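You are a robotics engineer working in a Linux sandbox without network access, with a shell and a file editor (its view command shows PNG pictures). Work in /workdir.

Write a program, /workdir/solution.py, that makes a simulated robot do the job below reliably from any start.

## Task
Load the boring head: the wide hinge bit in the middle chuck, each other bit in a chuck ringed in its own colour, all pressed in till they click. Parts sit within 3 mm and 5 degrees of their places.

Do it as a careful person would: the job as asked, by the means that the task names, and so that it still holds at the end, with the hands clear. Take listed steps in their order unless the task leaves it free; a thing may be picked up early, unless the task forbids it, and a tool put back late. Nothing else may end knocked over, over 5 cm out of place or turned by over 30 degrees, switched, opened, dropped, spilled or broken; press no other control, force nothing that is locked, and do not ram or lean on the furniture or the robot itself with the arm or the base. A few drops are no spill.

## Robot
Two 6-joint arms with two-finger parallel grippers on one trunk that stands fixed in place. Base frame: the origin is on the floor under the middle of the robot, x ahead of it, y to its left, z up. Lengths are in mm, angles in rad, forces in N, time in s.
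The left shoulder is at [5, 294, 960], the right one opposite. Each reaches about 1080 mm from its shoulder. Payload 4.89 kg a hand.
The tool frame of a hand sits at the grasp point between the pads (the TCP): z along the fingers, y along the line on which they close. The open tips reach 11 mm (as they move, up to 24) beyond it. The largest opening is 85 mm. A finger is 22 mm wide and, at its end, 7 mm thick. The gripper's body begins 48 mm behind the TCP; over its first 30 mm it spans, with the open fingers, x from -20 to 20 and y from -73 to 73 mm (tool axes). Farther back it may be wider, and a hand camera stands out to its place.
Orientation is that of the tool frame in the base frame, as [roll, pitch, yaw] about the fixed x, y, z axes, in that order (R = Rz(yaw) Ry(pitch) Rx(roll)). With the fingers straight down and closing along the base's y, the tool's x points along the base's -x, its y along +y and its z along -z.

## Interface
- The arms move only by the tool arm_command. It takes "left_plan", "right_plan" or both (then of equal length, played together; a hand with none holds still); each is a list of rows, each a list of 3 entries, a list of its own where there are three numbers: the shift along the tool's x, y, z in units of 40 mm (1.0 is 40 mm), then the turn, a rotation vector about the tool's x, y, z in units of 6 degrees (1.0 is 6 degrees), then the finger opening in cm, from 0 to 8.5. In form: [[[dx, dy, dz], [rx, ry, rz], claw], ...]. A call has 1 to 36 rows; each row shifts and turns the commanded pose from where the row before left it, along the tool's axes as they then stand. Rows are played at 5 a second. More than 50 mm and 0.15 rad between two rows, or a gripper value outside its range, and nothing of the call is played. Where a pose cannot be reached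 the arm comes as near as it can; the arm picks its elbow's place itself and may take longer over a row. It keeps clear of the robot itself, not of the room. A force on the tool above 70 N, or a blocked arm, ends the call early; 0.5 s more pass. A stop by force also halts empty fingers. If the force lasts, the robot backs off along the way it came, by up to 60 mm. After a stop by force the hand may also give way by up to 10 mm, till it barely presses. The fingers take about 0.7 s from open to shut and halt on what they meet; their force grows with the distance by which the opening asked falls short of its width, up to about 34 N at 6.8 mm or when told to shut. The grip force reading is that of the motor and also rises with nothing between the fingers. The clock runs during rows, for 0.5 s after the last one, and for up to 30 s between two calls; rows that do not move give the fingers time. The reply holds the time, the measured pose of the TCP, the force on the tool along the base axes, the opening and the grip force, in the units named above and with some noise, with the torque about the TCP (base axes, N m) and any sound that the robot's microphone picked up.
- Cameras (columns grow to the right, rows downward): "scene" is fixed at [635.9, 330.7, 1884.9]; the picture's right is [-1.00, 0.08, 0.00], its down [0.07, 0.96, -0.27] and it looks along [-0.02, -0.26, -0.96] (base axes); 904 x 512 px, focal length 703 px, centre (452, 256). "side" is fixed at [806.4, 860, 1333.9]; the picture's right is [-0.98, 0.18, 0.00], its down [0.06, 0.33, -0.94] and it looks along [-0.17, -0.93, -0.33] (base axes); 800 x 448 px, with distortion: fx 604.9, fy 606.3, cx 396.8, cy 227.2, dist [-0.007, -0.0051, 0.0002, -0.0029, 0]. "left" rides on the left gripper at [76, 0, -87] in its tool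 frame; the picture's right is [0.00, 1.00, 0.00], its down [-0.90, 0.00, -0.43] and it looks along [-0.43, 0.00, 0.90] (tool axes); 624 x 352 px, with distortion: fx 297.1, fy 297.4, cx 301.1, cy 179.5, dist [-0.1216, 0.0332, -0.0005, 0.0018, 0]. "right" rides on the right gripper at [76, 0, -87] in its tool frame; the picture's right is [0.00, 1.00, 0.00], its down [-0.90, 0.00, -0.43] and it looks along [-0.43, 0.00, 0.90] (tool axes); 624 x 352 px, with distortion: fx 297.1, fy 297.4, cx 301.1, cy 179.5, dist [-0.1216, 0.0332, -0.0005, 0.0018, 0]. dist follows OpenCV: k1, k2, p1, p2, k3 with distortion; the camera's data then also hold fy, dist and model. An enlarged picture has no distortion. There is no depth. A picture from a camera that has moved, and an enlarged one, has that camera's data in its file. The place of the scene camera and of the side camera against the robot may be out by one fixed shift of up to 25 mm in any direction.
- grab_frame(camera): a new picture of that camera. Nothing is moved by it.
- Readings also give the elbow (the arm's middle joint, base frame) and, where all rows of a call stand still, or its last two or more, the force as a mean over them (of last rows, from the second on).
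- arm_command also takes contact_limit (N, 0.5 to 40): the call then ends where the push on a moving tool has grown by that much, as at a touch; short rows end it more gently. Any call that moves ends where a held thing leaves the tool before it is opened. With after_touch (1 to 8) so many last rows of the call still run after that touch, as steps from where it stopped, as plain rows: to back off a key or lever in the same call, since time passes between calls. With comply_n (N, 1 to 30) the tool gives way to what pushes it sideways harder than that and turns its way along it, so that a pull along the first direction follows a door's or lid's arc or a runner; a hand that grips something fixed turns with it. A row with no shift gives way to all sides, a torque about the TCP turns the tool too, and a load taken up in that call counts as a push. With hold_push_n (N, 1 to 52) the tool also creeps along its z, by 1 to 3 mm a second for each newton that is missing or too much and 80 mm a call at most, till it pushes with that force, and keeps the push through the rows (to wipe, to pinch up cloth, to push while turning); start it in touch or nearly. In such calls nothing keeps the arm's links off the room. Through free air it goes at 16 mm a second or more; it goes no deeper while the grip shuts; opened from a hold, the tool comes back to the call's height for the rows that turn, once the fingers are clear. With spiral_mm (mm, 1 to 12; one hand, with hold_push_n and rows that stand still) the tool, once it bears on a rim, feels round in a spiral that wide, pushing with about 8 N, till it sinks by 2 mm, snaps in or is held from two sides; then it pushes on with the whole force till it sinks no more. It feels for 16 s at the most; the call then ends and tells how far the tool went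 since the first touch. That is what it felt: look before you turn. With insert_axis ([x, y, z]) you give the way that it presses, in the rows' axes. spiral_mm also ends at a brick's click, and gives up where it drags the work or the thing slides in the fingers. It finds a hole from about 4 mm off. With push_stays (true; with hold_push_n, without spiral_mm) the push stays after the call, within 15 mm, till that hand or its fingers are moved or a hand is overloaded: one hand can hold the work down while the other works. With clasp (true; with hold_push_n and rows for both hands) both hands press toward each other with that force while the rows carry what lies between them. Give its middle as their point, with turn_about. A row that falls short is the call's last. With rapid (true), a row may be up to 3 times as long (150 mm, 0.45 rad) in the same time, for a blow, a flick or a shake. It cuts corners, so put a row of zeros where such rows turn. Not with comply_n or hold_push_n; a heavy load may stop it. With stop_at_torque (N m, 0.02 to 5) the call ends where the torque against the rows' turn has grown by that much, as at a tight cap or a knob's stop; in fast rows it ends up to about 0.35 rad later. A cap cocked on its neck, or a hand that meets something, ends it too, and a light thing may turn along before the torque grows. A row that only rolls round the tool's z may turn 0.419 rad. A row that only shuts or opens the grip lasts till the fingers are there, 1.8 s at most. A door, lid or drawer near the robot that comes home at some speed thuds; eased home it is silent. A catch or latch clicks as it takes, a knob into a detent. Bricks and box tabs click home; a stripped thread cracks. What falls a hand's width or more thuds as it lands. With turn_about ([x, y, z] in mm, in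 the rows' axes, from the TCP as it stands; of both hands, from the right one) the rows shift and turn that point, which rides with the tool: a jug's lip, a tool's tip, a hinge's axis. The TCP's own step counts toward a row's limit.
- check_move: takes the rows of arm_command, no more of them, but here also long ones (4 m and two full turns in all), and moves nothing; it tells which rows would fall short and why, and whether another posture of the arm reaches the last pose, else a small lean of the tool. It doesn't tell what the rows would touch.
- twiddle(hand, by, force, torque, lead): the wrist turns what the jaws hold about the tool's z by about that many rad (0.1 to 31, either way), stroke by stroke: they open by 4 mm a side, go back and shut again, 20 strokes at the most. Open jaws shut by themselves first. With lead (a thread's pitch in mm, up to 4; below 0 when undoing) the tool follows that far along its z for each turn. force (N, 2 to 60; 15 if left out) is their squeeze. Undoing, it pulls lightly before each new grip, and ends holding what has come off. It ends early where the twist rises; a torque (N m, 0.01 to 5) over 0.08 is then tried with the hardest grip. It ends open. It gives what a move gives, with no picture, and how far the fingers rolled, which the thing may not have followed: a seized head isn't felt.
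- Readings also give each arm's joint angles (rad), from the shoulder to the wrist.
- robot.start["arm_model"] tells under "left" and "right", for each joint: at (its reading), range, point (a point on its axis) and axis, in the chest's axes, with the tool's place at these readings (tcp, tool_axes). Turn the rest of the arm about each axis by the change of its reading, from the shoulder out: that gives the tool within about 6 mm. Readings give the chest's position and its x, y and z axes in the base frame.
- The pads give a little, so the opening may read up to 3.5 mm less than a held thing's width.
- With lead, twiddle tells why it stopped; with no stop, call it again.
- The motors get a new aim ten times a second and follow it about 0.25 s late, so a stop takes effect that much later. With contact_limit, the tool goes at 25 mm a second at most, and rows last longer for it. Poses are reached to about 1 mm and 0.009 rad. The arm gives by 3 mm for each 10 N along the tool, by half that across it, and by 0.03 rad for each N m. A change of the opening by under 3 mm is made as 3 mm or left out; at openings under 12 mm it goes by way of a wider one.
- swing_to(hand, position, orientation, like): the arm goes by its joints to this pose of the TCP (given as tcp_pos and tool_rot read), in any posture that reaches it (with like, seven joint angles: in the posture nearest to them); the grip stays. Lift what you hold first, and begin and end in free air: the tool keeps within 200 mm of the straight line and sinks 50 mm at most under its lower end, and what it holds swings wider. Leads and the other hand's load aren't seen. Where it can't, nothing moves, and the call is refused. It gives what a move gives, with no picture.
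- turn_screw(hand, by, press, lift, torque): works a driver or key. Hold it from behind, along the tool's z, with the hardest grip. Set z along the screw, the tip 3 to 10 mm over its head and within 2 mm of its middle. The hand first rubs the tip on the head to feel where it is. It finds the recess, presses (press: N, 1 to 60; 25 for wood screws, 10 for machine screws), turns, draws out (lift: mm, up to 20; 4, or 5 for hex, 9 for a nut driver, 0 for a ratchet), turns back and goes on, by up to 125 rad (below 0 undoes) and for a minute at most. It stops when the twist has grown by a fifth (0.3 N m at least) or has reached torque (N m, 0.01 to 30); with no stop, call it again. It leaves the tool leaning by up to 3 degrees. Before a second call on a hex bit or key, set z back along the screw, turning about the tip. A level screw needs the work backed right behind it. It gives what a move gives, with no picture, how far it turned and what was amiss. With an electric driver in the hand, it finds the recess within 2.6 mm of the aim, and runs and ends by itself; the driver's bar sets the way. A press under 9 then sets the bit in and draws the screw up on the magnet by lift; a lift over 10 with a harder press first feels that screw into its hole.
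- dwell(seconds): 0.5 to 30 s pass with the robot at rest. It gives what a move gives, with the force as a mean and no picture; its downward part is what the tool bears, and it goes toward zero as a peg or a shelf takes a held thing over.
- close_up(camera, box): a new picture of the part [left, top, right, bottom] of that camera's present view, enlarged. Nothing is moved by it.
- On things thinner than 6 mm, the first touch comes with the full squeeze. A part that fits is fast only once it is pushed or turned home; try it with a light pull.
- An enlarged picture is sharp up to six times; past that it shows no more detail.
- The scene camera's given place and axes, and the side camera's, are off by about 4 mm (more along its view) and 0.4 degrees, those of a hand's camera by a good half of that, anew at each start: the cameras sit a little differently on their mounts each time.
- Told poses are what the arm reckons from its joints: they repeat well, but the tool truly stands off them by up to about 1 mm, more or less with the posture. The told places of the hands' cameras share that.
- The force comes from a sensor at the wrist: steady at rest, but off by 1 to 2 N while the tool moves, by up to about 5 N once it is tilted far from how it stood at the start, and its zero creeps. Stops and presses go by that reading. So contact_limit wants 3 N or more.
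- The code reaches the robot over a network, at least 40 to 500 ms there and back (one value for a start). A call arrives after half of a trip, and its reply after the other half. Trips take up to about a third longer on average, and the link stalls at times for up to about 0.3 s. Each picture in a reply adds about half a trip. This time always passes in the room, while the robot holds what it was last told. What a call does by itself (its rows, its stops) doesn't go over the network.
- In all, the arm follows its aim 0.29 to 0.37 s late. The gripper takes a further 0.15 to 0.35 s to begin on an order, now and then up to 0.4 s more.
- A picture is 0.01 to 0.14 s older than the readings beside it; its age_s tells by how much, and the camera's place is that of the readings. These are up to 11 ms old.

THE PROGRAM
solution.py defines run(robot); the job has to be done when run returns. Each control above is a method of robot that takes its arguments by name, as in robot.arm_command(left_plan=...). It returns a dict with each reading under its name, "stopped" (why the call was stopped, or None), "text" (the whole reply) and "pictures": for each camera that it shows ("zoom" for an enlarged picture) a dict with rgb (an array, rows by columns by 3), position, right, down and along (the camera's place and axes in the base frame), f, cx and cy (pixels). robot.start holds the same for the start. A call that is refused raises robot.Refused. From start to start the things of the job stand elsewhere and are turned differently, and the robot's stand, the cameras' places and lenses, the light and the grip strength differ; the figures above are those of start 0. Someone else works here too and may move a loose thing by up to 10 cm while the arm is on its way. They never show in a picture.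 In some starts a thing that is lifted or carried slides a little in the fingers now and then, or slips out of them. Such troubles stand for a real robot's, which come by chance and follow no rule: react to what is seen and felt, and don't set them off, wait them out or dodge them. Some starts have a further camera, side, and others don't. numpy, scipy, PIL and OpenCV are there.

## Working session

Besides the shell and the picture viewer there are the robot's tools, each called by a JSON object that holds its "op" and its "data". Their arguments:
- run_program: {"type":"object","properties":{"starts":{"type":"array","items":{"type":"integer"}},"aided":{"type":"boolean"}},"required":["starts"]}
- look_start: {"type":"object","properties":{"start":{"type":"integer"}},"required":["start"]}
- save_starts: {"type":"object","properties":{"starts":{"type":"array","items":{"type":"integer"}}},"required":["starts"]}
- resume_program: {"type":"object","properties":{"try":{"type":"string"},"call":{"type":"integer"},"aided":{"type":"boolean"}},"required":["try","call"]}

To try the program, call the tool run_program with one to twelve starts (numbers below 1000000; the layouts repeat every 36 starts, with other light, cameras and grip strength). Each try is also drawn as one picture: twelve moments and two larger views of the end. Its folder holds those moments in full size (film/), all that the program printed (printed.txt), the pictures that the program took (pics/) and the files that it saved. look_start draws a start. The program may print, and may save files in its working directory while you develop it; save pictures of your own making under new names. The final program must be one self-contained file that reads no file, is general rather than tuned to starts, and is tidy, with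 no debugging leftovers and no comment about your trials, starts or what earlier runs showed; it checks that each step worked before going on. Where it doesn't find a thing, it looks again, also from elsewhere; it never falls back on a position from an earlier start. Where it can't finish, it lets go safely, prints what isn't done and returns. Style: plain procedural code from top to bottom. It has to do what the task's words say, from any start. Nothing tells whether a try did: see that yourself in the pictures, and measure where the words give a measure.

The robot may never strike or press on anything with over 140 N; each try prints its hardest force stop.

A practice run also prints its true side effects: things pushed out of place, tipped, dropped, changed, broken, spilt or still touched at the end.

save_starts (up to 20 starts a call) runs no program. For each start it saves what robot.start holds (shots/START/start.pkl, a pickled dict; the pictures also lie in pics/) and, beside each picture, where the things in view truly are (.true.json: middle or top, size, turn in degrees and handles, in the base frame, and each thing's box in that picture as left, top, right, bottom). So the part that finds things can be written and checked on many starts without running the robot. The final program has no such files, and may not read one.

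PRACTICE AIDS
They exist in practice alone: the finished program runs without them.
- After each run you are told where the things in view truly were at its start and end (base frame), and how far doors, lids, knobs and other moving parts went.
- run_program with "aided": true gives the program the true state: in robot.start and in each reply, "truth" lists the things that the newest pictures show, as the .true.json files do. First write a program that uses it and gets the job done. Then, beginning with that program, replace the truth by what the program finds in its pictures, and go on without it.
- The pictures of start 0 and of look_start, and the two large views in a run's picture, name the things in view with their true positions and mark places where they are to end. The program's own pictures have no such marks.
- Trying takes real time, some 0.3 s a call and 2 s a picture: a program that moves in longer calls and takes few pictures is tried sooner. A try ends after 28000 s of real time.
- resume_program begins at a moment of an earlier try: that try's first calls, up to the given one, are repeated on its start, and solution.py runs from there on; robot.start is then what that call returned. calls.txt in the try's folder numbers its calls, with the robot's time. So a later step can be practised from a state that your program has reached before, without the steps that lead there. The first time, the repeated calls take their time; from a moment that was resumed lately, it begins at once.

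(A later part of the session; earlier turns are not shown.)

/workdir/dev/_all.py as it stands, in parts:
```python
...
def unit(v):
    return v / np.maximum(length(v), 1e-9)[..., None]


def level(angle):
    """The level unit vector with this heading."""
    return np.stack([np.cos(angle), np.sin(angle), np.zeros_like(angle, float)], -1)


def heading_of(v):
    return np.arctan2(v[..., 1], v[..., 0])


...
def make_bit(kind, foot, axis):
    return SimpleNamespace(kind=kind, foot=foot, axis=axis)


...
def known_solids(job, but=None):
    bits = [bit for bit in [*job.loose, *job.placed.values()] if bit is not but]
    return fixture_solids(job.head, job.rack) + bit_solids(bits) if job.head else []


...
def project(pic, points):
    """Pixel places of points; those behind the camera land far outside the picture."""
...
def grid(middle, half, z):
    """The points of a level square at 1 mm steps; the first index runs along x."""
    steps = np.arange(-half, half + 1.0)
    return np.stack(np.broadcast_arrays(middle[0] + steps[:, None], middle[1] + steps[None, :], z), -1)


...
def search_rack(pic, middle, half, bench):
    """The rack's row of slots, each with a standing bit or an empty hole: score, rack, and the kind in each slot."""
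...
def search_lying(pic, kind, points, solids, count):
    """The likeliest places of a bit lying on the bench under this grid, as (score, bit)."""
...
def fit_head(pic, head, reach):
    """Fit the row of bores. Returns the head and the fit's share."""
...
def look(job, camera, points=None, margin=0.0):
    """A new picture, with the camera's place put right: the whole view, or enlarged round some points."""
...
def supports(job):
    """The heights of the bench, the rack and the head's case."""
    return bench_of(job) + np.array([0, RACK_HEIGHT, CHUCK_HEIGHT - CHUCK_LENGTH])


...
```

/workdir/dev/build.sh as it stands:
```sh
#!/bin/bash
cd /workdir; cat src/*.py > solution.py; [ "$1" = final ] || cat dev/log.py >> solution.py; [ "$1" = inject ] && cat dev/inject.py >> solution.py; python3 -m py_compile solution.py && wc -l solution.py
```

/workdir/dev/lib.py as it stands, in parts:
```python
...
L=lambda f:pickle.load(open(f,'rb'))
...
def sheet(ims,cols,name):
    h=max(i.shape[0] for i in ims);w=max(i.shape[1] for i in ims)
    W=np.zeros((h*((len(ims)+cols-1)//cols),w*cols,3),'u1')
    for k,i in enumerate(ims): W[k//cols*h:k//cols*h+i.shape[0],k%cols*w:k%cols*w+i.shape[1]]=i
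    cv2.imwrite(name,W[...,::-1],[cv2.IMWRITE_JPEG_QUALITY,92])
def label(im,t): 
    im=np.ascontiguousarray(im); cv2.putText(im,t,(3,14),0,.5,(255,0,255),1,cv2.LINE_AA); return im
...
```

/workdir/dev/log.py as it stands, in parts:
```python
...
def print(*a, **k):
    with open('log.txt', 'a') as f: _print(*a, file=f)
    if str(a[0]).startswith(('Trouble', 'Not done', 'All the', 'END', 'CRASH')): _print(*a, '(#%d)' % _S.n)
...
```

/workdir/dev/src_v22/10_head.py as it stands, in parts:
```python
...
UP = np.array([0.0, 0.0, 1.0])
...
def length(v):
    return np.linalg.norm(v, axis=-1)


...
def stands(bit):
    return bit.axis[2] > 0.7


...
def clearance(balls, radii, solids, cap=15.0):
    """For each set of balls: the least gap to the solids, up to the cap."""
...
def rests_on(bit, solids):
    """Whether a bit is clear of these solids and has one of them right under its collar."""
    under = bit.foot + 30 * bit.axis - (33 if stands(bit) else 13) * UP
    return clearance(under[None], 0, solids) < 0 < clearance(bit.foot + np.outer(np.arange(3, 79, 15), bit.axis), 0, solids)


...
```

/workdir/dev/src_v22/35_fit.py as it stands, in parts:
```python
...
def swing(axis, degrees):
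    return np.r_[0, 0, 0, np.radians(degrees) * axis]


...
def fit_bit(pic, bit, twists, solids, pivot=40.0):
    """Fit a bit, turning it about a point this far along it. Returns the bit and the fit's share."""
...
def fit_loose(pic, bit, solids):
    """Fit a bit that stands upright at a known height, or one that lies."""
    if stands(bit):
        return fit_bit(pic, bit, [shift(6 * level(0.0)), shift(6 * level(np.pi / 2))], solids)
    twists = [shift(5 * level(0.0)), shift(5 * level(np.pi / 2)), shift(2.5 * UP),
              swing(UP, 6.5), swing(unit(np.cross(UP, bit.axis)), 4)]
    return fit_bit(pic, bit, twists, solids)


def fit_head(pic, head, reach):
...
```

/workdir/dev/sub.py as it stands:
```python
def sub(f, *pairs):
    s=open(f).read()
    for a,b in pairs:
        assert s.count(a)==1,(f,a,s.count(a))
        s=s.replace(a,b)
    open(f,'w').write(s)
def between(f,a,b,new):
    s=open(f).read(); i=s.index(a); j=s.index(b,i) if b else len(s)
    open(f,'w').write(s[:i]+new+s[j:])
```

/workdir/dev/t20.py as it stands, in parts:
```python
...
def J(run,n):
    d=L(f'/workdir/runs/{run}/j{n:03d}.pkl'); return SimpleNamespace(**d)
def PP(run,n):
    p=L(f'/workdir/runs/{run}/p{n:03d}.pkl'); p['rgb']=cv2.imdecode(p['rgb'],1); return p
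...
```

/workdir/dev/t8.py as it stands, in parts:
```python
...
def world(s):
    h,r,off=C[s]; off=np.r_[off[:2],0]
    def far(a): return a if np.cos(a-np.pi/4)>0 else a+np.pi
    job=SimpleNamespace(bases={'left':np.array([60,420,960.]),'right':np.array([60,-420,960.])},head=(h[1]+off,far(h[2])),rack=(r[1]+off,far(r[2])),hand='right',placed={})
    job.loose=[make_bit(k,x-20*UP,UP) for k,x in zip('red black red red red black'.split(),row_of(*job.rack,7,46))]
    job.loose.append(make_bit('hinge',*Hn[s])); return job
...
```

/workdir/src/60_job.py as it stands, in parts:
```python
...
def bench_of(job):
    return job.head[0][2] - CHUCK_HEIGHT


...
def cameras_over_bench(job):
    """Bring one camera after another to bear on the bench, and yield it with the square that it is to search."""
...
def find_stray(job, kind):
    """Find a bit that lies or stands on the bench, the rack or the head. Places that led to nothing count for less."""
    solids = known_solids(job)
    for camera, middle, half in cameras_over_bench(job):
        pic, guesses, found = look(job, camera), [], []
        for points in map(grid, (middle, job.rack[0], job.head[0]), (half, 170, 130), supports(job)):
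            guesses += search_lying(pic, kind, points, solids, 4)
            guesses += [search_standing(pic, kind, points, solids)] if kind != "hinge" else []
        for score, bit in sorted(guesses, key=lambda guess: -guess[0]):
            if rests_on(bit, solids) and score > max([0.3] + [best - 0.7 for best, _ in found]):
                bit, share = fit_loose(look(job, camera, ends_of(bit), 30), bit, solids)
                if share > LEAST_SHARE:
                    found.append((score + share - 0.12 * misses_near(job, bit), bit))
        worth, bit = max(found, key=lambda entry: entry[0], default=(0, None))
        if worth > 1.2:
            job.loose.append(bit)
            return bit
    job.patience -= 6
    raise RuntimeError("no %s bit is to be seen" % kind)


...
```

```bash
cd /workdir; python3 - <<'E'
exec(open('/workdir/dev/sub.py').read())
between('src/10_head.py','def rests_on(','\n\n# ---------------------------------------------------------------- the arms','''def rests_on(bit, solids):
    """Whether a bit has one of these solids right under its collar and lies in none by more than a bolt's head."""
    under = bit.foot + 30 * bit.axis - (33 if stands(bit) else 13) * UP
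    return clearance(under[None], 0, solids) < 0 < clearance(bit.foot + np.outer(np.arange(3, 79, 15), bit.axis), -5, solids)
''')
E
cat > dev/t30.py <<'E'
__name__='x'; exec(open('/workdir/dev/t8.py').read())
R={r[0]:r for r in L('dev/more.pkl')}
def one(s):
    _,sc,head,D,H,O=R[s]; job=world(s%36); pic=L(f'shots/{s}/start.pkl')['pictures']['scene']
    (seen,_),sh=fit_head(pic,head,12); off=job.head[0]-seen
    c=np.array([d['centre'] for d in D]); mid=c[3].copy(); mid[2]=930
    pic=dict(pic,position=pic['position']+off)
    rs,rack,kinds=search_rack(pic,job.head[0],380,900.)
    hb=job.loose.pop(); solids=known_solids(job); G=[]
    for points in map(grid,(job.head[0],job.rack[0],job.head[0]),(380,170,130),supports(job)):
        G+=search_lying(pic,'hinge',points,solids,4)
    G=[g for g in sorted(G,key=lambda g:-g[0]) if rests_on(g[1],solids)]
    k=[i for i,g in enumerate(G) if length(g[1].foot-hb.foot)<20]
    if k:
        g=G[k[0]]; e=g[1].foot+40*g[1].axis-hb.foot-40*hb.axis; m='rank %d sc %.2f al %3.0f ac %3.0f turn %2.0f'%(k[0],g[0],e@hb.axis,e@np.cross(UP,hb.axis),np.degrees(np.arccos(min(1,g[1].axis@hb.axis))))
    else: m='MISSED'
    return '%d/%d off %s sh %.2f rack %.2f e%2.0f %s %s'%(s,s%36,np.round(off).astype(int),sh,rs,length((rack[0]-mid)[:2]),''.join(x[0] if x else '.' for x in kinds),m)
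from multiprocessing import Pool
sys.modules['__main__'].one=one; one.__module__='__main__'
with Pool(2) as p:
    for r in p.imap(one,sorted(R)): print(r,flush=True)
E
time python3 dev/t30.py > dev/t30.txt; cat dev/t30.txt
```

```text
106/34 off [ 10   8 -14] sh 0.78 rack 0.80 e 1 rbrrrb. rank 0 sc 0.87 al  -2 ac   4 turn  0
109/1 off [  2 -12  -5] sh 0.74 rack 0.89 e 1 rbrrrb. rank 0 sc 0.84 al   1 ac  -1 turn 11
200/20 off [-11  -7  -9] sh 0.73 rack 0.91 e 3 rbrrrb. rank 0 sc 0.85 al  -2 ac  -3 turn  5
201/21 off [  1   2 -12] sh 0.73 rack 0.80 e 6 rbrrrb. rank 0 sc 0.87 al  -6 ac   5 turn  1
202/22 off [ 10 -11  -9] sh 0.74 rack 0.89 e 4 rbrrrb. rank 0 sc 0.89 al  -3 ac  -5 turn  2
203/23 off [-12  -2 -15] sh 0.84 rack 0.96 e 4 rbrrrb. rank 0 sc 0.84 al   1 ac  -3 turn  1
204/24 off [-12 -14 -21] sh 0.72 rack 0.87 e 5 rbrrrb. rank 0 sc 0.86 al  -6 ac   7 turn  8
205/25 off [-15   2 -19] sh 0.83 rack 0.96 e 3 rbrrrb. rank 0 sc 0.82 al   1 ac  -2 turn  2
206/26 off [-11  -3 -17] sh 0.85 rack 0.99 e 4 rbrrrb. rank 0 sc 0.91 al   1 ac   1 turn  0
207/27 off [  0 -12  -7] sh 0.85 rack 0.84 e 5 rbrrrb. rank 0 sc 0.91 al  -3 ac   4 turn  7
208/28 off [-10  -6 -12] sh 0.62 rack 0.80 e 2 rbrrrb. rank 0 sc 0.94 al  -0 ac   0 turn  1
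209/29 off [ -5   5 -16] sh 0.75 rack 0.83 e 5 rbrrrb. rank 0 sc 0.88 al  -2 ac   5 turn  5
210/30 off [ 16   1 -15] sh 0.84 rack 0.96 e 2 rbrrrb. rank 0 sc 0.86 al   3 ac  -3 turn  0
211/31 off [ 15 -11 -11] sh 0.79 rack 0.91 e 2 rbrrrb. rank 0 sc 0.87 al  -1 ac  -4 turn  0
212/32 off [  3 -15 -18] sh 0.83 rack 0.82 e 1 rbrrrb. rank 0 sc 0.81 al   2 ac  -0 turn  0
213/33 off [ -4   6 -14] sh 0.80 rack 0.88 e 4 rbrrrb. rank 0 sc 0.83 al  -5 ac  -4 turn  1
214/34 off [-21   7 -12] sh 0.82 rack 0.98 e 2 rbrrrb. rank 0 sc 0.83 al  -4 ac  -3 turn  6
215/35 off [ 19   7 -18] sh 0.82 rack 0.97 e 2 rbrrrb. rank 1 sc 0.78 al   0 ac   1 turn  6
216/0 off [  4 -13 -11] sh 0.78 rack 0.98 e 1 rbrrrb. rank 0 sc 0.78 al   2 ac  -1 turn  3
217/1 off [-12   1 -16] sh 0.86 rack 0.95 e 2 rbrrrb. rank 0 sc 0.84 al  -4 ac  -4 turn  1
218/2 off [  0 -23 -18] sh 0.74 rack 0.87 e 4 rbrrrb. rank 0 sc 0.91 al  -7 ac   3 turn  6
219/3 off [ -4 -15 -15] sh 0.84 rack 0.94 e 3 rbrrrb. rank 0 sc 0.90 al   0 ac  -3 turn  3
220/4 off [ -1 -15 -14] sh 0.79 rack 0.91 e 3 rbrrrb. rank 0 sc 0.84 al  -2 ac  -5 turn  4
221/5 off [  2   4 -14] sh 0.85 rack 0.97 e 1 rbrrrb. rank 0 sc 0.84 al   1 ac  -0 turn  5
222/6 off [  5  15 -22] sh 0.83 rack 0.95 e 1 rbrrrb. rank 0 sc 0.89 al  -3 ac  -2 turn  1
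223/7 off [-10 -25 -22] sh 0.76 rack 0.82 e 0 rbrrrb. rank 0 sc 0.80 al  -4 ac  -1 turn  0
224/8 off [ -9   8 -11] sh 0.71 rack 0.90 e 2 rbrrrb. rank 0 sc 0.84 al  -1 ac  -5 turn  0
225/9 off [-10  -1 -11] sh 0.81 rack 0.95 e 5 rbrrrb. rank 0 sc 0.79 al   4 ac   1 turn  2
226/10 off [-11   9 -18] sh 0.78 rack 0.85 e 0 rbrrrb. rank 0 sc 0.88 al   3 ac   0 turn  6
227/11 off [ -9 -22 -13] sh 0.85 rack 0.87 e 6 rbrrrb. rank 0 sc 0.83 al   2 ac  -8 turn  3
228/12 off [ -9   1 -10] sh 0.74 rack 0.84 e 1 rbrrrb. rank 0 sc 0.87 al  -5 ac   1 turn  5
229/13 off [ -1   0 -16] sh 0.68 rack 0.85 e 4 rbrrrb. rank 0 sc 0.94 al  -2 ac  -2 turn  3
230/14 off [ 14 -10 -14] sh 0.82 rack 0.94 e 5 rbrrrb. rank 0 sc 0.93 al  -3 ac   6 turn  2
231/15 off [-2  2 -7] sh 0.72 rack 0.88 e 3 rbrrrb. rank 0 sc 0.91 al  -1 ac  -0 turn  1
232/16 off [ 11  -6 -23] sh 0.75 rack 0.88 e 3 rbrrrb. rank 0 sc 0.90 al   0 ac   3 turn  5
233/17 off [ -8  -5 -12] sh 0.73 rack 0.91 e 1 rbrrrb. rank 0 sc 0.77 al  -3 ac  -2 turn  4
234/18 off [ -6  15 -21] sh 0.71 rack 0.93 e 1 rbrrrb. rank 0 sc 0.87 al   0 ac  -0 turn  6
235/19 off [  5 -13  -9] sh 0.80 rack 0.94 e 4 rbrrrb. rank 0 sc 0.90 al  -4 ac   7 turn  2
236/20 off [  5   6 -10] sh 0.72 rack 0.91 e 4 rbrrrb. rank 0 sc 0.84 al  -1 ac  -3 turn  5
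237/21 off [  0 -10 -15] sh 0.82 rack 0.90 e 4 rbrrrb. rank 0 sc 0.93 al  -6 ac   3 turn  7
238/22 off [  7  -6 -11] sh 0.81 rack 0.98 e 5 rbrrrb. rank 0 sc 0.84 al  -3 ac  -5 turn  4
239/23 off [ -6   7 -21] sh 0.83 rack 0.98 e 4 rbrrrb. rank 0 sc 0.84 al   2 ac  -7 turn  1
240/24 off [ 7 -1 -8] sh 0.80 rack 0.96 e 5 rbrrrb. rank 2 sc 0.79 al  -9 ac   4 turn  4
241/25 off [  7   5 -21] sh 0.72 rack 0.87 e 3 rbrrrb. rank 0 sc 0.84 al   1 ac   2 turn  4
242/26 off [ -5   3 -11] sh 0.81 rack 0.98 e 4 rbrrrb. rank 0 sc 0.85 al   0 ac  -3 turn  6
243/27 off [ 17 -16 -20] sh 0.68 rack 0.83 e 3 rbrrrb. rank 0 sc 0.90 al  -1 ac   5 turn  1
244/28 off [  6 -10 -22] sh 0.82 rack 0.92 e 1 rbrrrb. rank 0 sc 0.90 al  -0 ac   0 turn  5
245/29 off [-10  -1 -22] sh 0.83 rack 0.97 e 5 rbrrrb. rank 0 sc 0.86 al  -4 ac   8 turn  7
246/30 off [ 11 -11 -21] sh 0.75 rack 0.98 e 2 rbrrrb. rank 0 sc 0.87 al   7 ac  -1 turn  0
247/31 off [  3 -10 -14] sh 0.74 rack 0.86 e 1 rbrrrb. rank 0 sc 0.89 al   0 ac  -3 turn  0
248/32 off [ -9  -7 -29] sh 0.83 rack 0.87 e 1 rbrrrb. rank 0 sc 0.87 al   6 ac  -1 turn  0
249/33 off [ 10   2 -15] sh 0.74 rack 0.94 e 2 rbrrrb. rank 0 sc 0.79 al  -3 ac   1 turn  1
250/34 off [-10  -2 -15] sh 0.79 rack 0.79 e 2 rbrrrb. rank 0 sc 0.87 al   0 ac   4 turn  6
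251/35 off [-10   5 -13] sh 0.86 rack 0.87 e 2 rbrrrb. rank 0 sc 0.88 al   0 ac   1 turn  0
252/0 off [ 12  11 -16] sh 0.76 rack 0.96 e 0 rbrrrb. rank 0 sc 0.86 al   2 ac   1 turn  3
253/1 off [ 15 -10 -15] sh 0.81 rack 0.83 e 2 rbrrrb. rank 0 sc 0.85 al  -3 ac   3 turn  5
254/2 off [  2 -10 -13] sh 0.72 rack 0.86 e 5 rbrrrb. rank 0 sc 0.82 al  -8 ac   1 turn  6
255/3 off [ 17 -12 -22] sh 0.77 rack 0.88 e 4 rbrrrb. rank 0 sc 0.85 al  -5 ac  -6 turn  3
256/4 off [-10 -14 -18] sh 0.68 rack 0.80 e 3 rbrrrb. rank 0 sc 0.82 al  -2 ac  -5 turn  4
257/5 off [ 21  -1 -21] sh 0.84 rack 0.86 e 2 rbrrrb. rank 0 sc 0.83 al  -4 ac  -1 turn  5
258/6 off [ -7  -9 -18] sh 0.78 rack 0.88 e 1 rbrrrb. rank 0 sc 0.88 al  -2 ac  -1 turn  1
259/7 off [ -1 -10 -13] sh 0.84 rack 0.99 e 2 rbrrrb. rank 0 sc 0.80 al  -4 ac  -5 turn  0
260/8 off [ -3   1 -13] sh 0.77 rack 0.85 e 3 rbrrrb. rank 0 sc 0.86 al  -3 ac  -4 turn  0
261/9 off [ 19  -9 -13] sh 0.88 rack 0.99 e 6 rbrrrb. rank 0 sc 0.85 al   7 ac   4 turn  2
262/10 off [  6   3 -11] sh 0.78 rack 0.99 e 1 rbrrrb. rank 0 sc 0.89 al   5 ac  -2 turn  6
263/11 off [-18  -4 -23] sh 0.83 rack 0.96 e 6 rbrrrb. rank 1 sc 0.79 al  -1 ac  -8 turn  3
264/12 off [ -8   2 -17] sh 0.81 rack 0.95 e 1 rbrrrb. rank 0 sc 0.92 al   0 ac   2 turn  1
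265/13 off [  5  -9 -10] sh 0.83 rack 0.98 e 4 rbrrrb. rank 0 sc 0.92 al  -4 ac  -6 turn  2
266/14 off [-12 -12 -19] sh 0.83 rack 0.86 e 5 rbrrrb. rank 0 sc 0.88 al  -2 ac   7 turn  2
267/15 off [ 13   0 -18] sh 0.82 rack 0.98 e 4 rbrrrb. rank 0 sc 0.87 al   3 ac   0 turn  1
268/16 off [  1 -11 -15] sh 0.77 rack 0.91 e 2 rbrrrb. rank 0 sc 0.89 al   2 ac   3 turn  5
269/17 off [  7   6 -16] sh 0.75 rack 0.92 e 1 rbrrrb. MISSED
270/18 off [-14   6  -6] sh 0.66 rack 0.75 e 1 rbrrrb. rank 0 sc 0.88 al  -1 ac  -2 turn  6
271/19 off [ -6  -4 -22] sh 0.87 rack 0.98 e 6 rbrrrb. rank 0 sc 0.84 al  -5 ac   8 turn  2
272/20 off [ -9  10 -10] sh 0.72 rack 0.82 e 4 rbrrrb. rank 0 sc 0.75 al  -1 ac  -5 turn  5
273/21 off [ -2   1 -14] sh 0.74 rack 0.90 e 6 rbrrrb. rank 0 sc 0.90 al  -6 ac   4 turn  1
274/22 off [ -9  -8 -20] sh 0.83 rack 0.96 e 5 rbrrrb. rank 0 sc 0.87 al   1 ac  -6 turn  2
275/23 off [  6   7 -19] sh 0.84 rack 0.95 e 4 rbrrrb. rank 0 sc 0.83 al   5 ac  -7 turn  1
276/24 off [-13   6 -11] sh 0.86 rack 0.94 e 6 rbrrrb. rank 0 sc 0.84 al  -6 ac   4 turn  4
277/25 off [ -6 -15 -15] sh 0.81 rack 0.81 e 4 rbrrrb. rank 0 sc 0.85 al   1 ac   2 turn  4
278/26 off [ 3 -4 -8] sh 0.79 rack 0.87 e 2 rbrrrb. rank 0 sc 0.84 al   1 ac  -2 turn  6
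279/27 off [ -6 -13 -19] sh 0.84 rack 0.88 e 2 rbrrrbb rank 0 sc 0.92 al  -2 ac   4 turn  7
280/28 off [-11  -4 -11] sh 0.70 rack 0.80 e 2 rbrrrb. rank 0 sc 0.95 al  -1 ac   1 turn  1
281/29 off [ -4   5 -11] sh 0.83 rack 0.94 e 5 rbrrrb. rank 0 sc 0.85 al  -3 ac   4 turn  5
282/30 off [ 13  13 -23] sh 0.66 rack 0.88 e 2 rbrrrb. rank 0 sc 0.83 al   5 ac  -1 turn  0
283/31 off [-11   0 -19] sh 0.73 rack 0.80 e 3 rbrrrb. rank 0 sc 0.88 al  -1 ac  -4 turn  0
284/32 off [ -7  -9 -14] sh 0.69 rack 0.87 e 1 rbrrrb. rank 1 sc 0.78 al  -0 ac  -0 turn  0
285/33 off [ 14   3 -16] sh 0.85 rack 0.95 e 4 rbrrrb. rank 0 sc 0.82 al  -6 ac  -4 turn  1
286/34 off [-30   4 -21] sh 0.83 rack 0.97 e 1 rbrrrb. rank 0 sc 0.82 al  -0 ac  -2 turn 18
287/35 off [ 2 16 -9] sh 0.80 rack 0.92 e 2 rbrrrb. rank 0 sc 0.88 al   2 ac   1 turn  0
288/0 off [ -7   3 -10] sh 0.66 rack 0.77 e 1 rbrrrb. rank 0 sc 0.81 al  -4 ac   1 turn  3
289/1 off [  8 -10 -20] sh 0.84 rack 0.92 e 1 rbrrrb. rank 0 sc 0.90 al  -0 ac   0 turn  5
290/2 off [-2 -8 -8] sh 0.76 rack 0.94 e 6 rbrrrb. rank 0 sc 0.87 al  -5 ac   2 turn  0
291/3 off [  2  -1 -15] sh 0.84 rack 0.98 e 4 rbrrrb. rank 0 sc 0.88 al   1 ac  -5 turn  3
292/4 off [  1  -4 -16] sh 0.84 rack 0.95 e 3 rbrrrb. rank 0 sc 0.91 al  -2 ac  -6 turn  4
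293/5 off [  0  11 -19] sh 0.85 rack 0.96 e 2 rbrrrb. rank 0 sc 0.92 al   3 ac   1 turn  1
294/6 off [ -7  10 -12] sh 0.75 rack 0.89 e 1 rbrrrb. rank 0 sc 0.85 al   0 ac  -3 turn  1
295/7 off [-12 -12 -22] sh 0.73 rack 0.91 e 2 rbrrrb. MISSED
296/8 off [ -4 -14 -11] sh 0.76 rack 0.87 e 3 rbrrrb. rank 0 sc 0.88 al  -2 ac  -4 turn  0
297/9 off [ 13 -10 -34] sh 0.83 rack 0.92 e 5 rbrrrb. rank 0 sc 0.78 al   5 ac   0 turn  2
real	5m40.963s
user	10m59.613s
sys	0m7.978s
```

```bash
cd /workdir; cat > dev/t31.py <<'E'
__name__='x'; exec(open('/workdir/dev/t8.py').read())
ims=[]
for s in (269,295,279):
    job=world(s%36); pic=L(f'shots/{s}/start.pkl')['pictures']['scene']
    u=project(pic,job.loose[-1].foot).astype(int); im=np.pad(pic['rgb'],((200,200),(200,200),(0,0)))
    ims.append(label(cv2.resize(im[u[1]+80:u[1]+320,u[0]+80:u[0]+320],None,fx=2,fy=2),str(s)))
sheet(ims,3,'dev/m.jpg')
E
python3 dev/t31.py
```

```text
(no output)
```

View /workdir/dev/m.jpg

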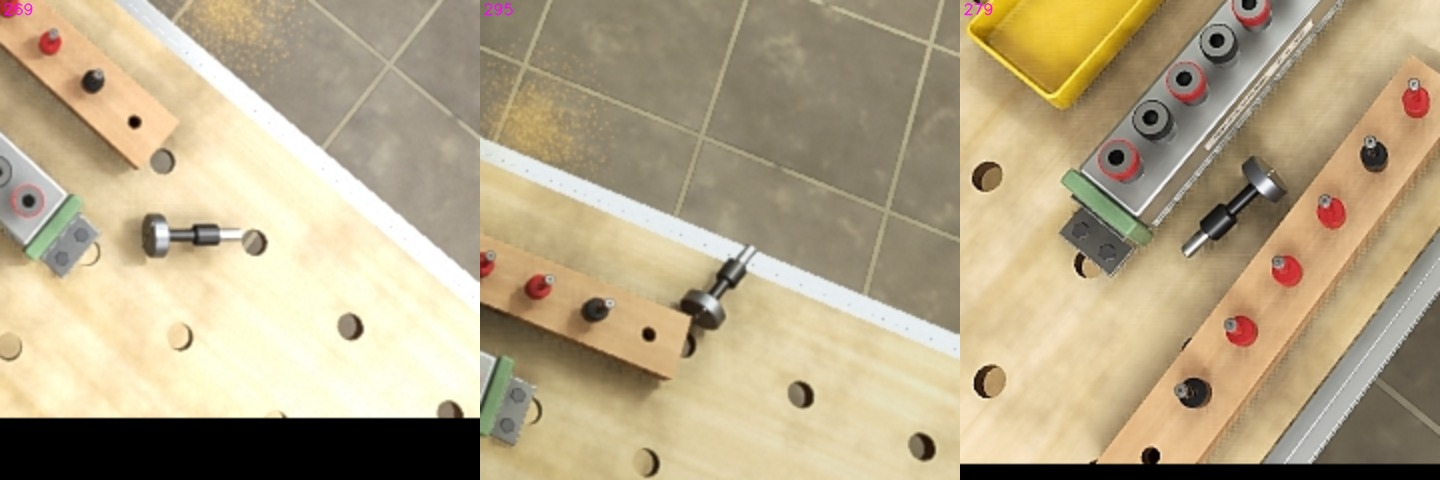

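```bash
cd /workdir; cat > dev/t32.py <<'E'
__name__='x'; exec(open('/workdir/dev/t8.py').read())
R={r[0]:r for r in L('dev/more.pkl')}
for s in (269,295,240,272,284):
    _,sc,head,D,H,O=R[s]; job=world(s%36); pic=L(f'shots/{s}/start.pkl')['pictures']['scene']
    (seen,_),sh=fit_head(pic,head,12); off=job.head[0]-seen
    pic=dict(pic,position=pic['position']+off)
    hb=job.loose.pop(); solids=known_solids(job)
    G=search_lying(pic,'hinge',grid(job.head[0],380,900.),solids,14)
    print(s,[(round(g[0],2),int(length(g[1].foot-hb.foot)),int(rests_on(g[1],solids))) for g in G])
    G=search_lying(pic,'hinge',grid(hb.foot+40*hb.axis,50,900.),solids,4)
    print('   ',[(round(g[0],2),int(length(g[1].foot-hb.foot)),int(rests_on(g[1],solids))) for g in G])
E
python3 dev/t32.py
```

```text
269 [(0.78, 430, 1), (0.75, 401, 1), (0.75, 518, 1), (0.73, 176, 0), (0.73, 344, 0), (0.73, 367, 1), (0.73, 206, 0), (0.7, 332, 0), (0.69, 129, 0), (0.69, 195, 0), (0.69, 450, 1), (0.68, 190, 1), (0.68, 227, 1), (0.66, 358, 0)]
    [(0.79, 4, 1), (0.63, 64, 1), (0.63, 25, 1), (0.61, 42, 1)]
295 [(0.8, 534, 1), (0.78, 583, 1), (0.76, 462, 1), (0.76, 486, 1), (0.75, 611, 1), (0.75, 491, 1), (0.73, 260, 0), (0.72, 425, 0), (0.72, 145, 1), (0.72, 3, 1), (0.7, 190, 0), (0.69, 217, 1), (0.69, 656, 1), (0.68, 705, 1)]
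    [(0.77, 2, 1), (0.69, 96, 1), (0.65, 68, 1), (0.64, 75, 1)]
240 [(0.8, 529, 1), (0.79, 482, 1), (0.79, 9, 1), (0.75, 480, 1), (0.75, 513, 1), (0.74, 92, 0), (0.73, 251, 1), (0.73, 487, 1), (0.73, 250, 1), (0.73, 57, 0), (0.72, 265, 0), (0.72, 512, 1), (0.71, 657, 1), (0.71, 540, 1)]
    [(0.77, 9, 1), (0.69, 29, 1), (0.67, 63, 0), (0.67, 91, 1)]
272 [(0.75, 2, 1), (0.74, 345, 0), (0.73, 183, 0), (0.73, 48, 0), (0.73, 229, 0), (0.73, 322, 0), (0.71, 400, 1), (0.7, 72, 0), (0.69, 370, 0), (0.69, 463, 1), (0.69, 651, 1), (0.69, 105, 0), (0.69, 211, 0), (0.69, 222, 1)]
    [(0.81, 1, 1), (0.67, 46, 1), (0.65, 64, 1), (0.65, 85, 0)]
284 [(0.79, 289, 1), (0.78, 0, 1), (0.77, 327, 1), (0.74, 366, 1), (0.73, 483, 1), (0.73, 465, 1), (0.73, 231, 0), (0.73, 180, 0), (0.72, 496, 1), (0.71, 462, 1), (0.71, 554, 1), (0.71, 462, 1), (0.7, 329, 0), (0.7, 83, 1)]
    [(0.86, 0, 1), (0.72, 81, 1), (0.67, 43, 1), (0.65, 78, 1)]
```

```bash
cd /workdir; python3 - <<'E'
exec(open('/workdir/dev/sub.py').read())
sub('src/60_job.py',
('''    solids = known_solids(job)
    for camera, middle, half in cameras_over_bench(job):
        pic, guesses, found = look(job, camera), [], []
        for points in map(grid, (middle, job.rack[0], job.head[0]), (half, 170, 130), supports(job)):
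''','''    solids, (bench, rack_top, case_top) = known_solids(job), supports(job)
    squares = [grid(job.rack[0], 250, bench), grid(job.rack[0], 170, rack_top), grid(job.head[0], 130, case_top)]
    for camera, middle, half in cameras_over_bench(job):
        pic, guesses, found = look(job, camera), [], []
        for points in [grid(middle, half, bench)] + squares:
'''))
sub('src/35_fit.py',
('''              swing(UP, 6.5), swing(unit(np.cross(UP, bit.axis)), 4)]
    return fit_bit(pic, bit, twists, solids)
''','''              swing(UP, 6.5), swing(unit(np.cross(UP, bit.axis)), 4)]
    guesses = [make_bit(bit.kind, bit.foot + along * level(heading_of(bit.axis)), bit.axis) for along in (0, -7, 7)]
    return max((fit_bit(pic, guess, twists, solids) for guess in guesses), key=lambda fit: fit[1])
'''))
E
cat > dev/t33.py <<'E'
__name__='x'; exec(open('/workdir/dev/t20.py').read())
for run,n in (('023_start108',198),('023_start108',207),('023_start106',178),('023_start106',163),('023_start109',168),('023_start109',171),('023_start108',216),('023_start109',218),('023_start109',238)):
    p=PP(run,n); job=J(run,n); bit,tw,solids,k,b,sh=L(f'runs/{run}/b{n:03d}.pkl'); t=time.time()
    r,s=fit_loose(p,bit,solids); print(run,n,'old %.2f new %.2f'%(sh,s),r.foot,'%.0f'%np.degrees(heading_of(r.axis)),'t%.1f'%(time.time()-t))
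job=J('023_start109',168); solids=known_solids(job)
for a,b in ((166,168),(170,171)):
    p=PP('023_start109',a); G=search_lying(p,'hinge',grid(job.rack[0],250,bench_of(job)),solids,4)
    for sc,g in G:
        r,s=fit_loose(PP('023_start109',b),g,solids); print('%.2f'%sc,g.foot,rests_on(g,solids),'%.2f'%s,r.foot,r.foot+39*r.axis)
E
python3 dev/t33.py
```

```text
023_start108 198 old 0.23 new 0.80 [1022.9   245.19  905.94] -174 t0.7
023_start108 207 old 0.16 new 0.75 [1023.14  244.9   905.33] -174 t0.6
023_start106 178 old 0.45 new 0.45 [904.44 154.75 904.2 ] 130 t0.6
023_start106 163 old 0.34 new 0.34 [860.42 218.85 904.77] -66 t0.4
023_start109 168 old 0.35 new 0.38 [826.99 103.73 903.79] -53 t0.7
023_start109 171 old 0.22 new 0.22 [820.52 118.02 903.66] -63 t0.5
023_start108 216 old 0.35 new 0.35 [640.17 -88.08 907.6 ] -47 t0.7
023_start109 218 old 0.38 new 0.39 [826.97 103.65 903.69] -53 t0.6
023_start109 238 old 0.31 new 0.31 [864.18  65.42 961.14] -149 t0.3
0.84 [856.04  56.2  904.38] True 0.66 [862.36  57.39 907.67] [838.37  87.83 912.06]
0.81 [823.74 107.28 904.38] True 0.39 [827.11 103.57 903.23] [849.91  73.05 911.55]
0.72 [671.38 -80.86 904.38] False 0.00 [671.38 -80.86 904.38] [ 655.79 -115.87  911.62]
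0.72 [ 716.3  -126.78  904.38] False 0.00 [ 716.3  -126.78  904.38] [ 681.29 -142.36  911.62]
0.83 [867.49  51.44 904.38] True 0.77 [864.55  55.92 908.55] [840.71  86.56 912.22]
0.79 [822.74 120.28 904.38] True 0.23 [820.45 117.93 903.51] [838.31  83.95 910.44]
0.76 [892.3   56.25 904.38] True 0.19 [895.34  54.22 904.18] [858.92  66.99 909.81]
0.76 [842.56  40.79 904.38] False 0.18 [843.44  41.6  904.36] [836.79  79.23 912.14]
```

```bash
cd /workdir; dev/build.sh
```

```text
1442 solution.py
```

{"op": "run_program", "data": {"starts": [44,109,269,295,286,112,113,114,115,116,117,118], "aided": false}}

```text
start 44: the program ran to its end; ended at 406 s after 196 calls; force stops 0; side effects: none; picture: runs/030_start44/film.png
truly, at the start (base frame, mm): red dowel bit middle [682.0, 118.0, 949.0], turned -48.0 degrees; black dowel bit middle [579.0, 26.0, 949.0], turned -48.0 degrees; red dowel bit middle [648.0, 87.0, 949.0], turned -48.0 degrees; hinge bit middle [744.0, 227.0, 912.0], turned 124.0 degrees; red dowel bit middle [545.0, -5.0, 949.0], turned -48.0 degrees; black dowel bit middle [716.0, 149.0, 949.0], turned -48.0 degrees; red dowel bit middle [613.0, 57.0, 949.0], turned -48.0 degrees; bench dog middle [720.0, -265.0, 898.0], turned -45.0 degrees; yellow parts tray middle [778.0, -113.0, 917.0], turned 45.0 degrees; bench dog middle [788.0, -197.0, 898.0], turned -45.0 degrees; bit block middle [648.0, 87.0, 915.0], turned -138.0 degrees; brass knob middle [870.0, -240.0, 918.0], turned 161.0 degrees
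truly, at the end (base frame, mm): red dowel bit middle [611.0, -110.0, 1007.0], turned -42.0 degrees; black dowel bit middle [724.0, 3.0, 1007.0], turned -41.0 degrees; red dowel bit middle [656.0, -65.0, 1007.0], turned -56.0 degrees; hinge bit middle [678.0, -42.0, 1006.0], turned -134.0 degrees; red dowel bit middle [747.0, 25.0, 1007.0], turned -51.0 degrees; black dowel bit middle [634.0, -88.0, 1007.0], turned -53.0 degrees; red dowel bit middle [701.0, -20.0, 1007.0], turned -41.0 degrees
All the bits have clicked in. (#196)
END calls 196 real 662 (#196)

start 109: the program ran to its end; ended at 445 s after 205 calls; force stops 0; side effects: none; picture: runs/030_start109/film.png
truly, at the start (base frame, mm): red dowel bit middle [711.0, 97.0, 949.0], turned -43.0 degrees; black dowel bit middle [617.0, -4.0, 949.0], turned -43.0 degrees; red dowel bit middle [680.0, 63.0, 949.0], turned -43.0 degrees; hinge bit middle [838.0, 87.0, 915.0], turned -52.0 degrees; red dowel bit middle [586.0, -37.0, 949.0], turned -43.0 degrees; black dowel bit middle [743.0, 131.0, 949.0], turned -43.0 degrees; red dowel bit middle [649.0, 30.0, 949.0], turned -43.0 degrees; bit block middle [680.0, 63.0, 915.0], turned -133.0 degrees
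truly, at the end (base frame, mm): red dowel bit middle [681.0, -111.0, 1007.0], turned -38.0 degrees; black dowel bit middle [795.0, 3.0, 1007.0], turned -33.0 degrees; red dowel bit middle [727.0, -65.0, 1007.0], turned -51.0 degrees; hinge bit middle [749.0, -43.0, 1006.0], turned -147.0 degrees; red dowel bit middle [817.0, 25.0, 1007.0], turned -49.0 degrees; black dowel bit middle [704.0, -88.0, 1007.0], turned -52.0 degrees; red dowel bit middle [772.0, -20.0, 1007.0], turned -32.0 degrees
All the bits have clicked in. (#205)
END calls 205 real 692 (#205)

start 269: the program ran to its end; ended at 474 s after 223 calls; force stops 0; side effects: none; picture: runs/030_start269/film.png
truly, at the start (base frame, mm): red dowel bit middle [729.0, 18.0, 949.0], turned -46.0 degrees; black dowel bit middle [630.0, -78.0, 949.0], turned -46.0 degrees; red dowel bit middle [696.0, -14.0, 949.0], turned -46.0 degrees; hinge bit middle [885.0, 124.0, 912.0], turned 162.0 degrees; red dowel bit middle [597.0, -110.0, 949.0], turned -46.0 degrees; black dowel bit middle [762.0, 50.0, 949.0], turned -46.0 degrees; red dowel bit middle [663.0, -46.0, 949.0], turned -46.0 degrees; bit block middle [696.0, -14.0, 915.0], turned -136.0 degrees; bench dog middle [826.0, -301.0, 898.0], turned -45.0 degrees
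truly, at the end (base frame, mm): red dowel bit middle [717.0, -146.0, 1007.0], turned -35.0 degrees; black dowel bit middle [830.0, -33.0, 1007.0], turned -31.0 degrees; red dowel bit middle [762.0, -100.0, 1007.0], turned -52.0 degrees; hinge bit middle [785.0, -78.0, 1006.0], turned -171.0 degrees; red dowel bit middle [853.0, -10.0, 1007.0], turned -42.0 degrees; black dowel bit middle [740.0, -123.0, 1007.0], turned -56.0 degrees; red dowel bit middle [807.0, -55.0, 1007.0], turned -30.0 degrees
Trouble: the hinge bit cannot be taken as planned (#182)
All the bits have clicked in. (#223)
END calls 223 real 789 (#223)

start 295: the program ran to its end; ended at 476 s after 242 calls; force stops 0; side effects: none; picture: runs/030_start295/film.png
truly, at the start (base frame, mm): red dowel bit middle [813.0, 218.0, 949.0], turned -43.0 degrees; black dowel bit middle [718.0, 118.0, 949.0], turned -43.0 degrees; red dowel bit middle [781.0, 185.0, 949.0], turned -43.0 degrees; hinge bit middle [862.0, 366.0, 912.0], turned 143.0 degrees; red dowel bit middle [686.0, 85.0, 949.0], turned -43.0 degrees; black dowel bit middle [844.0, 252.0, 949.0], turned -43.0 degrees; red dowel bit middle [749.0, 151.0, 949.0], turned -43.0 degrees
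truly, at the end (base frame, mm): red dowel bit middle [717.0, -4.0, 1007.0], turned -1.0 degrees; black dowel bit middle [830.0, 109.0, 1006.0], turned 7.0 degrees; red dowel bit middle [762.0, 41.0, 1007.0], turned -49.0 degrees; hinge bit middle [784.0, 64.0, 1006.0], turned -139.0 degrees; red dowel bit middle [853.0, 131.0, 1007.0], turned -36.0 degrees; black dowel bit middle [740.0, 19.0, 1007.0], turned 53.0 degrees; red dowel bit middle [807.0, 86.0, 1007.0], turned -2.0 degrees
All the bits have clicked in. (#242)
END calls 242 real 823 (#242)

start 286: the program ran to its end; ended at 382 s after 195 calls; force stops 0; side effects: none; picture: runs/030_start286/film.png
truly, at the start (base frame, mm): red dowel bit middle [781.0, 230.0, 949.0], turned -43.0 degrees; black dowel bit middle [687.0, 129.0, 949.0], turned -43.0 degrees; red dowel bit middle [750.0, 196.0, 949.0], turned -43.0 degrees; hinge bit middle [877.0, 183.0, 914.0], turned 17.0 degrees; red dowel bit middle [656.0, 95.0, 949.0], turned -43.0 degrees; black dowel bit middle [812.0, 264.0, 949.0], turned -43.0 degrees; red dowel bit middle [718.0, 163.0, 949.0], turned -43.0 degrees; bit block middle [750.0, 196.0, 915.0], turned -133.0 degrees; bench dog middle [826.0, -159.0, 898.0], turned -45.0 degrees
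truly, at the end (base frame, mm): red dowel bit middle [717.0, -4.0, 1007.0], turned -7.0 degrees; black dowel bit middle [830.0, 109.0, 1007.0], turned 9.0 degrees; red dowel bit middle [762.0, 41.0, 1007.0], turned -57.0 degrees; hinge bit middle [785.0, 64.0, 1006.0], turned -134.0 degrees; red dowel bit middle [853.0, 132.0, 1007.0], turned -36.0 degrees; black dowel bit middle [740.0, 18.0, 1007.0], turned 45.0 degrees; red dowel bit middle [807.0, 86.0, 1007.0], turned 5.0 degrees
All the bits have clicked in. (#195)
END calls 195 real 640 (#195)

start 112: the program ran to its end; ended at 393 s after 198 calls; force stops 0; side effects: none; picture: runs/030_start112/film.png
truly, at the start (base frame, mm): red dowel bit middle [708.0, 213.0, 949.0], turned -42.0 degrees; black dowel bit middle [615.0, 111.0, 949.0], turned -42.0 degrees; red dowel bit middle [677.0, 179.0, 949.0], turned -42.0 degrees; hinge bit middle [813.0, 250.0, 912.0], turned 164.0 degrees; red dowel bit middle [584.0, 77.0, 949.0], turned -42.0 degrees; black dowel bit middle [738.0, 247.0, 949.0], turned -42.0 degrees; red dowel bit middle [646.0, 145.0, 949.0], turned -42.0 degrees; bit block middle [677.0, 179.0, 915.0], turned -132.0 degrees
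truly, at the end (base frame, mm): red dowel bit middle [682.0, 31.0, 1007.0], turned -4.0 degrees; black dowel bit middle [795.0, 144.0, 1007.0], turned 9.0 degrees; red dowel bit middle [727.0, 76.0, 1007.0], turned -43.0 degrees; hinge bit middle [749.0, 99.0, 1006.0], turned -129.0 degrees; red dowel bit middle [817.0, 167.0, 1007.0], turned -33.0 degrees; black dowel bit middle [704.0, 54.0, 1007.0], turned 55.0 degrees; red dowel bit middle [772.0, 121.0, 1007.0], turned 13.0 degrees
All the bits have clicked in. (#198)
END calls 198 real 670 (#198)

start 113: the program ran to its end; ended at 607 s after 285 calls; force stops 0; side effects: none; picture: runs/030_start113/film.png
truly, at the start (base frame, mm): red dowel bit middle [762.0, 142.0, 949.0], turned -44.0 degrees; black dowel bit middle [666.0, 42.0, 949.0], turned -44.0 degrees; red dowel bit middle [730.0, 109.0, 949.0], turned -44.0 degrees; hinge bit middle [902.0, 248.0, 912.0], turned 124.0 degrees; red dowel bit middle [634.0, 9.0, 949.0], turned -44.0 degrees; black dowel bit middle [794.0, 175.0, 949.0], turned -44.0 degrees; red dowel bit middle [698.0, 76.0, 949.0], turned -44.0 degrees; bit block middle [730.0, 109.0, 915.0], turned -134.0 degrees
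truly, at the end (base frame, mm): red dowel bit middle [798.0, 6.0, 1006.0], turned -52.0 degrees; black dowel bit middle [866.0, 74.0, 1006.0], turned -4.0 degrees; red dowel bit middle [843.0, 51.0, 1007.0], turned 0.0 degrees; hinge bit middle [820.0, 28.0, 1006.0], turned -164.0 degrees; red dowel bit middle [753.0, -40.0, 1007.0], turned 76.0 degrees; black dowel bit middle [775.0, -17.0, 1007.0], turned -2.0 degrees; red dowel bit middle [888.0, 96.0, 1007.0], turned -97.0 degrees
Trouble: the bit is not in the fingers (#22)
Trouble: the red bit cannot be taken as planned (#152)
Trouble: there is no way to take the red bit (#163)
Trouble: there is no way to take the red bit (#178)
Trouble: there is no way to take the red bit (#196)
All the bits have clicked in. (#285)
END calls 285 real 1000 (#285)

start 114: the program ran to its end; ended at 407 s after 193 calls; force stops 0; side effects: none; picture: runs/030_start114/film.png
truly, at the start (base frame, mm): red dowel bit middle [783.0, 111.0, 949.0], turned -55.0 degrees; black dowel bit middle [670.0, 32.0, 949.0], turned -55.0 degrees; red dowel bit middle [746.0, 84.0, 949.0], turned -55.0 degrees; hinge bit middle [855.0, 224.0, 912.0], turned 160.0 degrees; red dowel bit middle [633.0, 5.0, 949.0], turned -55.0 degrees; black dowel bit middle [821.0, 137.0, 949.0], turned -55.0 degrees; red dowel bit middle [708.0, 58.0, 949.0], turned -55.0 degrees
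truly, at the end (base frame, mm): red dowel bit middle [717.0, -75.0, 1007.0], turned -49.0 degrees; black dowel bit middle [830.0, 38.0, 1007.0], turned -43.0 degrees; red dowel bit middle [762.0, -29.0, 1007.0], turned -63.0 degrees; hinge bit middle [785.0, -7.0, 1006.0], turned -161.0 degrees; red dowel bit middle [853.0, 61.0, 1007.0], turned -54.0 degrees; black dowel bit middle [739.0, -52.0, 1007.0], turned -55.0 degrees; red dowel bit middle [807.0, 16.0, 1007.0], turned -43.0 degrees
All the bits have clicked in. (#193)
END calls 193 real 672 (#193)

start 115: the program ran to its end; ended at 406 s after 210 calls; force stops 0; side effects: none; picture: runs/030_start115/film.png
truly, at the start (base frame, mm): red dowel bit middle [813.0, 218.0, 949.0], turned -43.0 degrees; black dowel bit middle [718.0, 118.0, 949.0], turned -43.0 degrees; red dowel bit middle [781.0, 185.0, 949.0], turned -43.0 degrees; hinge bit middle [862.0, 366.0, 912.0], turned 143.0 degrees; red dowel bit middle [686.0, 85.0, 949.0], turned -43.0 degrees; black dowel bit middle [844.0, 252.0, 949.0], turned -43.0 degrees; red dowel bit middle [749.0, 151.0, 949.0], turned -43.0 degrees
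truly, at the end (base frame, mm): red dowel bit middle [717.0, -4.0, 1007.0], turned -1.0 degrees; black dowel bit middle [830.0, 109.0, 1007.0], turned 2.0 degrees; red dowel bit middle [762.0, 41.0, 1007.0], turned -51.0 degrees; hinge bit middle [785.0, 64.0, 1006.0], turned -133.0 degrees; red dowel bit middle [853.0, 132.0, 1007.0], turned -36.0 degrees; black dowel bit middle [739.0, 18.0, 1007.0], turned 57.0 degrees; red dowel bit middle [807.0, 86.0, 1007.0], turned 2.0 degrees
All the bits have clicked in. (#210)
END calls 210 real 649 (#210)

start 116: the program ran to its end; ended at 420 s after 209 calls; force stops 0; side effects: none; picture: runs/030_start116/film.png
truly, at the start (base frame, mm): red dowel bit middle [682.0, 118.0, 949.0], turned -48.0 degrees; black dowel bit middle [579.0, 26.0, 949.0], turned -48.0 degrees; red dowel bit middle [648.0, 87.0, 949.0], turned -48.0 degrees; hinge bit middle [744.0, 227.0, 912.0], turned 124.0 degrees; red dowel bit middle [545.0, -5.0, 949.0], turned -48.0 degrees; black dowel bit middle [716.0, 149.0, 949.0], turned -48.0 degrees; red dowel bit middle [613.0, 57.0, 949.0], turned -48.0 degrees; bit block middle [648.0, 87.0, 915.0], turned -138.0 degrees; bench dog middle [720.0, -265.0, 898.0], turned -45.0 degrees; yellow parts tray middle [778.0, -113.0, 917.0], turned 45.0 degrees
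truly, at the end (base frame, mm): red dowel bit middle [611.0, -110.0, 1007.0], turned -42.0 degrees; black dowel bit middle [724.0, 3.0, 1007.0], turned -42.0 degrees; red dowel bit middle [656.0, -65.0, 1007.0], turned -57.0 degrees; hinge bit middle [679.0, -42.0, 1006.0], turned -168.0 degrees; red dowel bit middle [747.0, 25.0, 1007.0], turned -50.0 degrees; black dowel bit middle [633.0, -88.0, 1007.0], turned -53.0 degrees; red dowel bit middle [701.0, -20.0, 1007.0], turned -43.0 degrees
All the bits have clicked in. (#209)
END calls 209 real 661 (#209)

start 117: the program ran to its end; ended at 486 s after 202 calls; force stops 0; side effects: none; picture: runs/030_start117/film.png
truly, at the start (base frame, mm): red dowel bit middle [771.0, 114.0, 949.0], turned -41.0 degrees; black dowel bit middle [681.0, 10.0, 949.0], turned -41.0 degrees; red dowel bit middle [741.0, 80.0, 949.0], turned -41.0 degrees; hinge bit middle [863.0, 208.0, 912.0], turned 147.0 degrees; red dowel bit middle [651.0, -25.0, 949.0], turned -41.0 degrees; black dowel bit middle [801.0, 149.0, 949.0], turned -41.0 degrees; red dowel bit middle [711.0, 45.0, 949.0], turned -41.0 degrees; bit block middle [741.0, 80.0, 915.0], turned -131.0 degrees
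truly, at the end (base frame, mm): red dowel bit middle [681.0, -110.0, 1007.0], turned -35.0 degrees; black dowel bit middle [795.0, 3.0, 1007.0], turned -36.0 degrees; red dowel bit middle [727.0, -65.0, 1007.0], turned -51.0 degrees; hinge bit middle [749.0, -43.0, 1006.0], turned -105.0 degrees; red dowel bit middle [817.0, 25.0, 1007.0], turned -48.0 degrees; black dowel bit middle [704.0, -88.0, 1007.0], turned -65.0 degrees; red dowel bit middle [772.0, -20.0, 1007.0], turned -35.0 degrees
All the bits have clicked in. (#202)
END calls 202 real 757 (#202)

start 118: the program ran to its end; ended at 374 s after 196 calls; force stops 0; side effects: none; picture: runs/030_start118/film.png
truly, at the start (base frame, mm): red dowel bit middle [667.0, 104.0, 949.0], turned -44.0 degrees; black dowel bit middle [572.0, 5.0, 949.0], turned -44.0 degrees; red dowel bit middle [635.0, 71.0, 949.0], turned -44.0 degrees; hinge bit middle [787.0, 219.0, 912.0], turned -165.0 degrees; red dowel bit middle [540.0, -28.0, 949.0], turned -44.0 degrees; black dowel bit middle [699.0, 137.0, 949.0], turned -44.0 degrees; red dowel bit middle [603.0, 38.0, 949.0], turned -44.0 degrees; bit block middle [635.0, 71.0, 915.0], turned -134.0 degrees; bench dog middle [755.0, -230.0, 898.0], turned -45.0 degrees
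truly, at the end (base frame, mm): red dowel bit middle [646.0, -75.0, 1007.0], turned -38.0 degrees; black dowel bit middle [759.0, 38.0, 1007.0], turned -34.0 degrees; red dowel bit middle [692.0, -30.0, 1007.0], turned -50.0 degrees; hinge bit middle [714.0, -7.0, 1006.0], turned -161.0 degrees; red dowel bit middle [782.0, 61.0, 1007.0], turned -43.0 degrees; black dowel bit middle [669.0, -52.0, 1007.0], turned -54.0 degrees; red dowel bit middle [737.0, 16.0, 1007.0], turned -35.0 degrees
All the bits have clicked in. (#196)
END calls 196 real 611 (#196)
```

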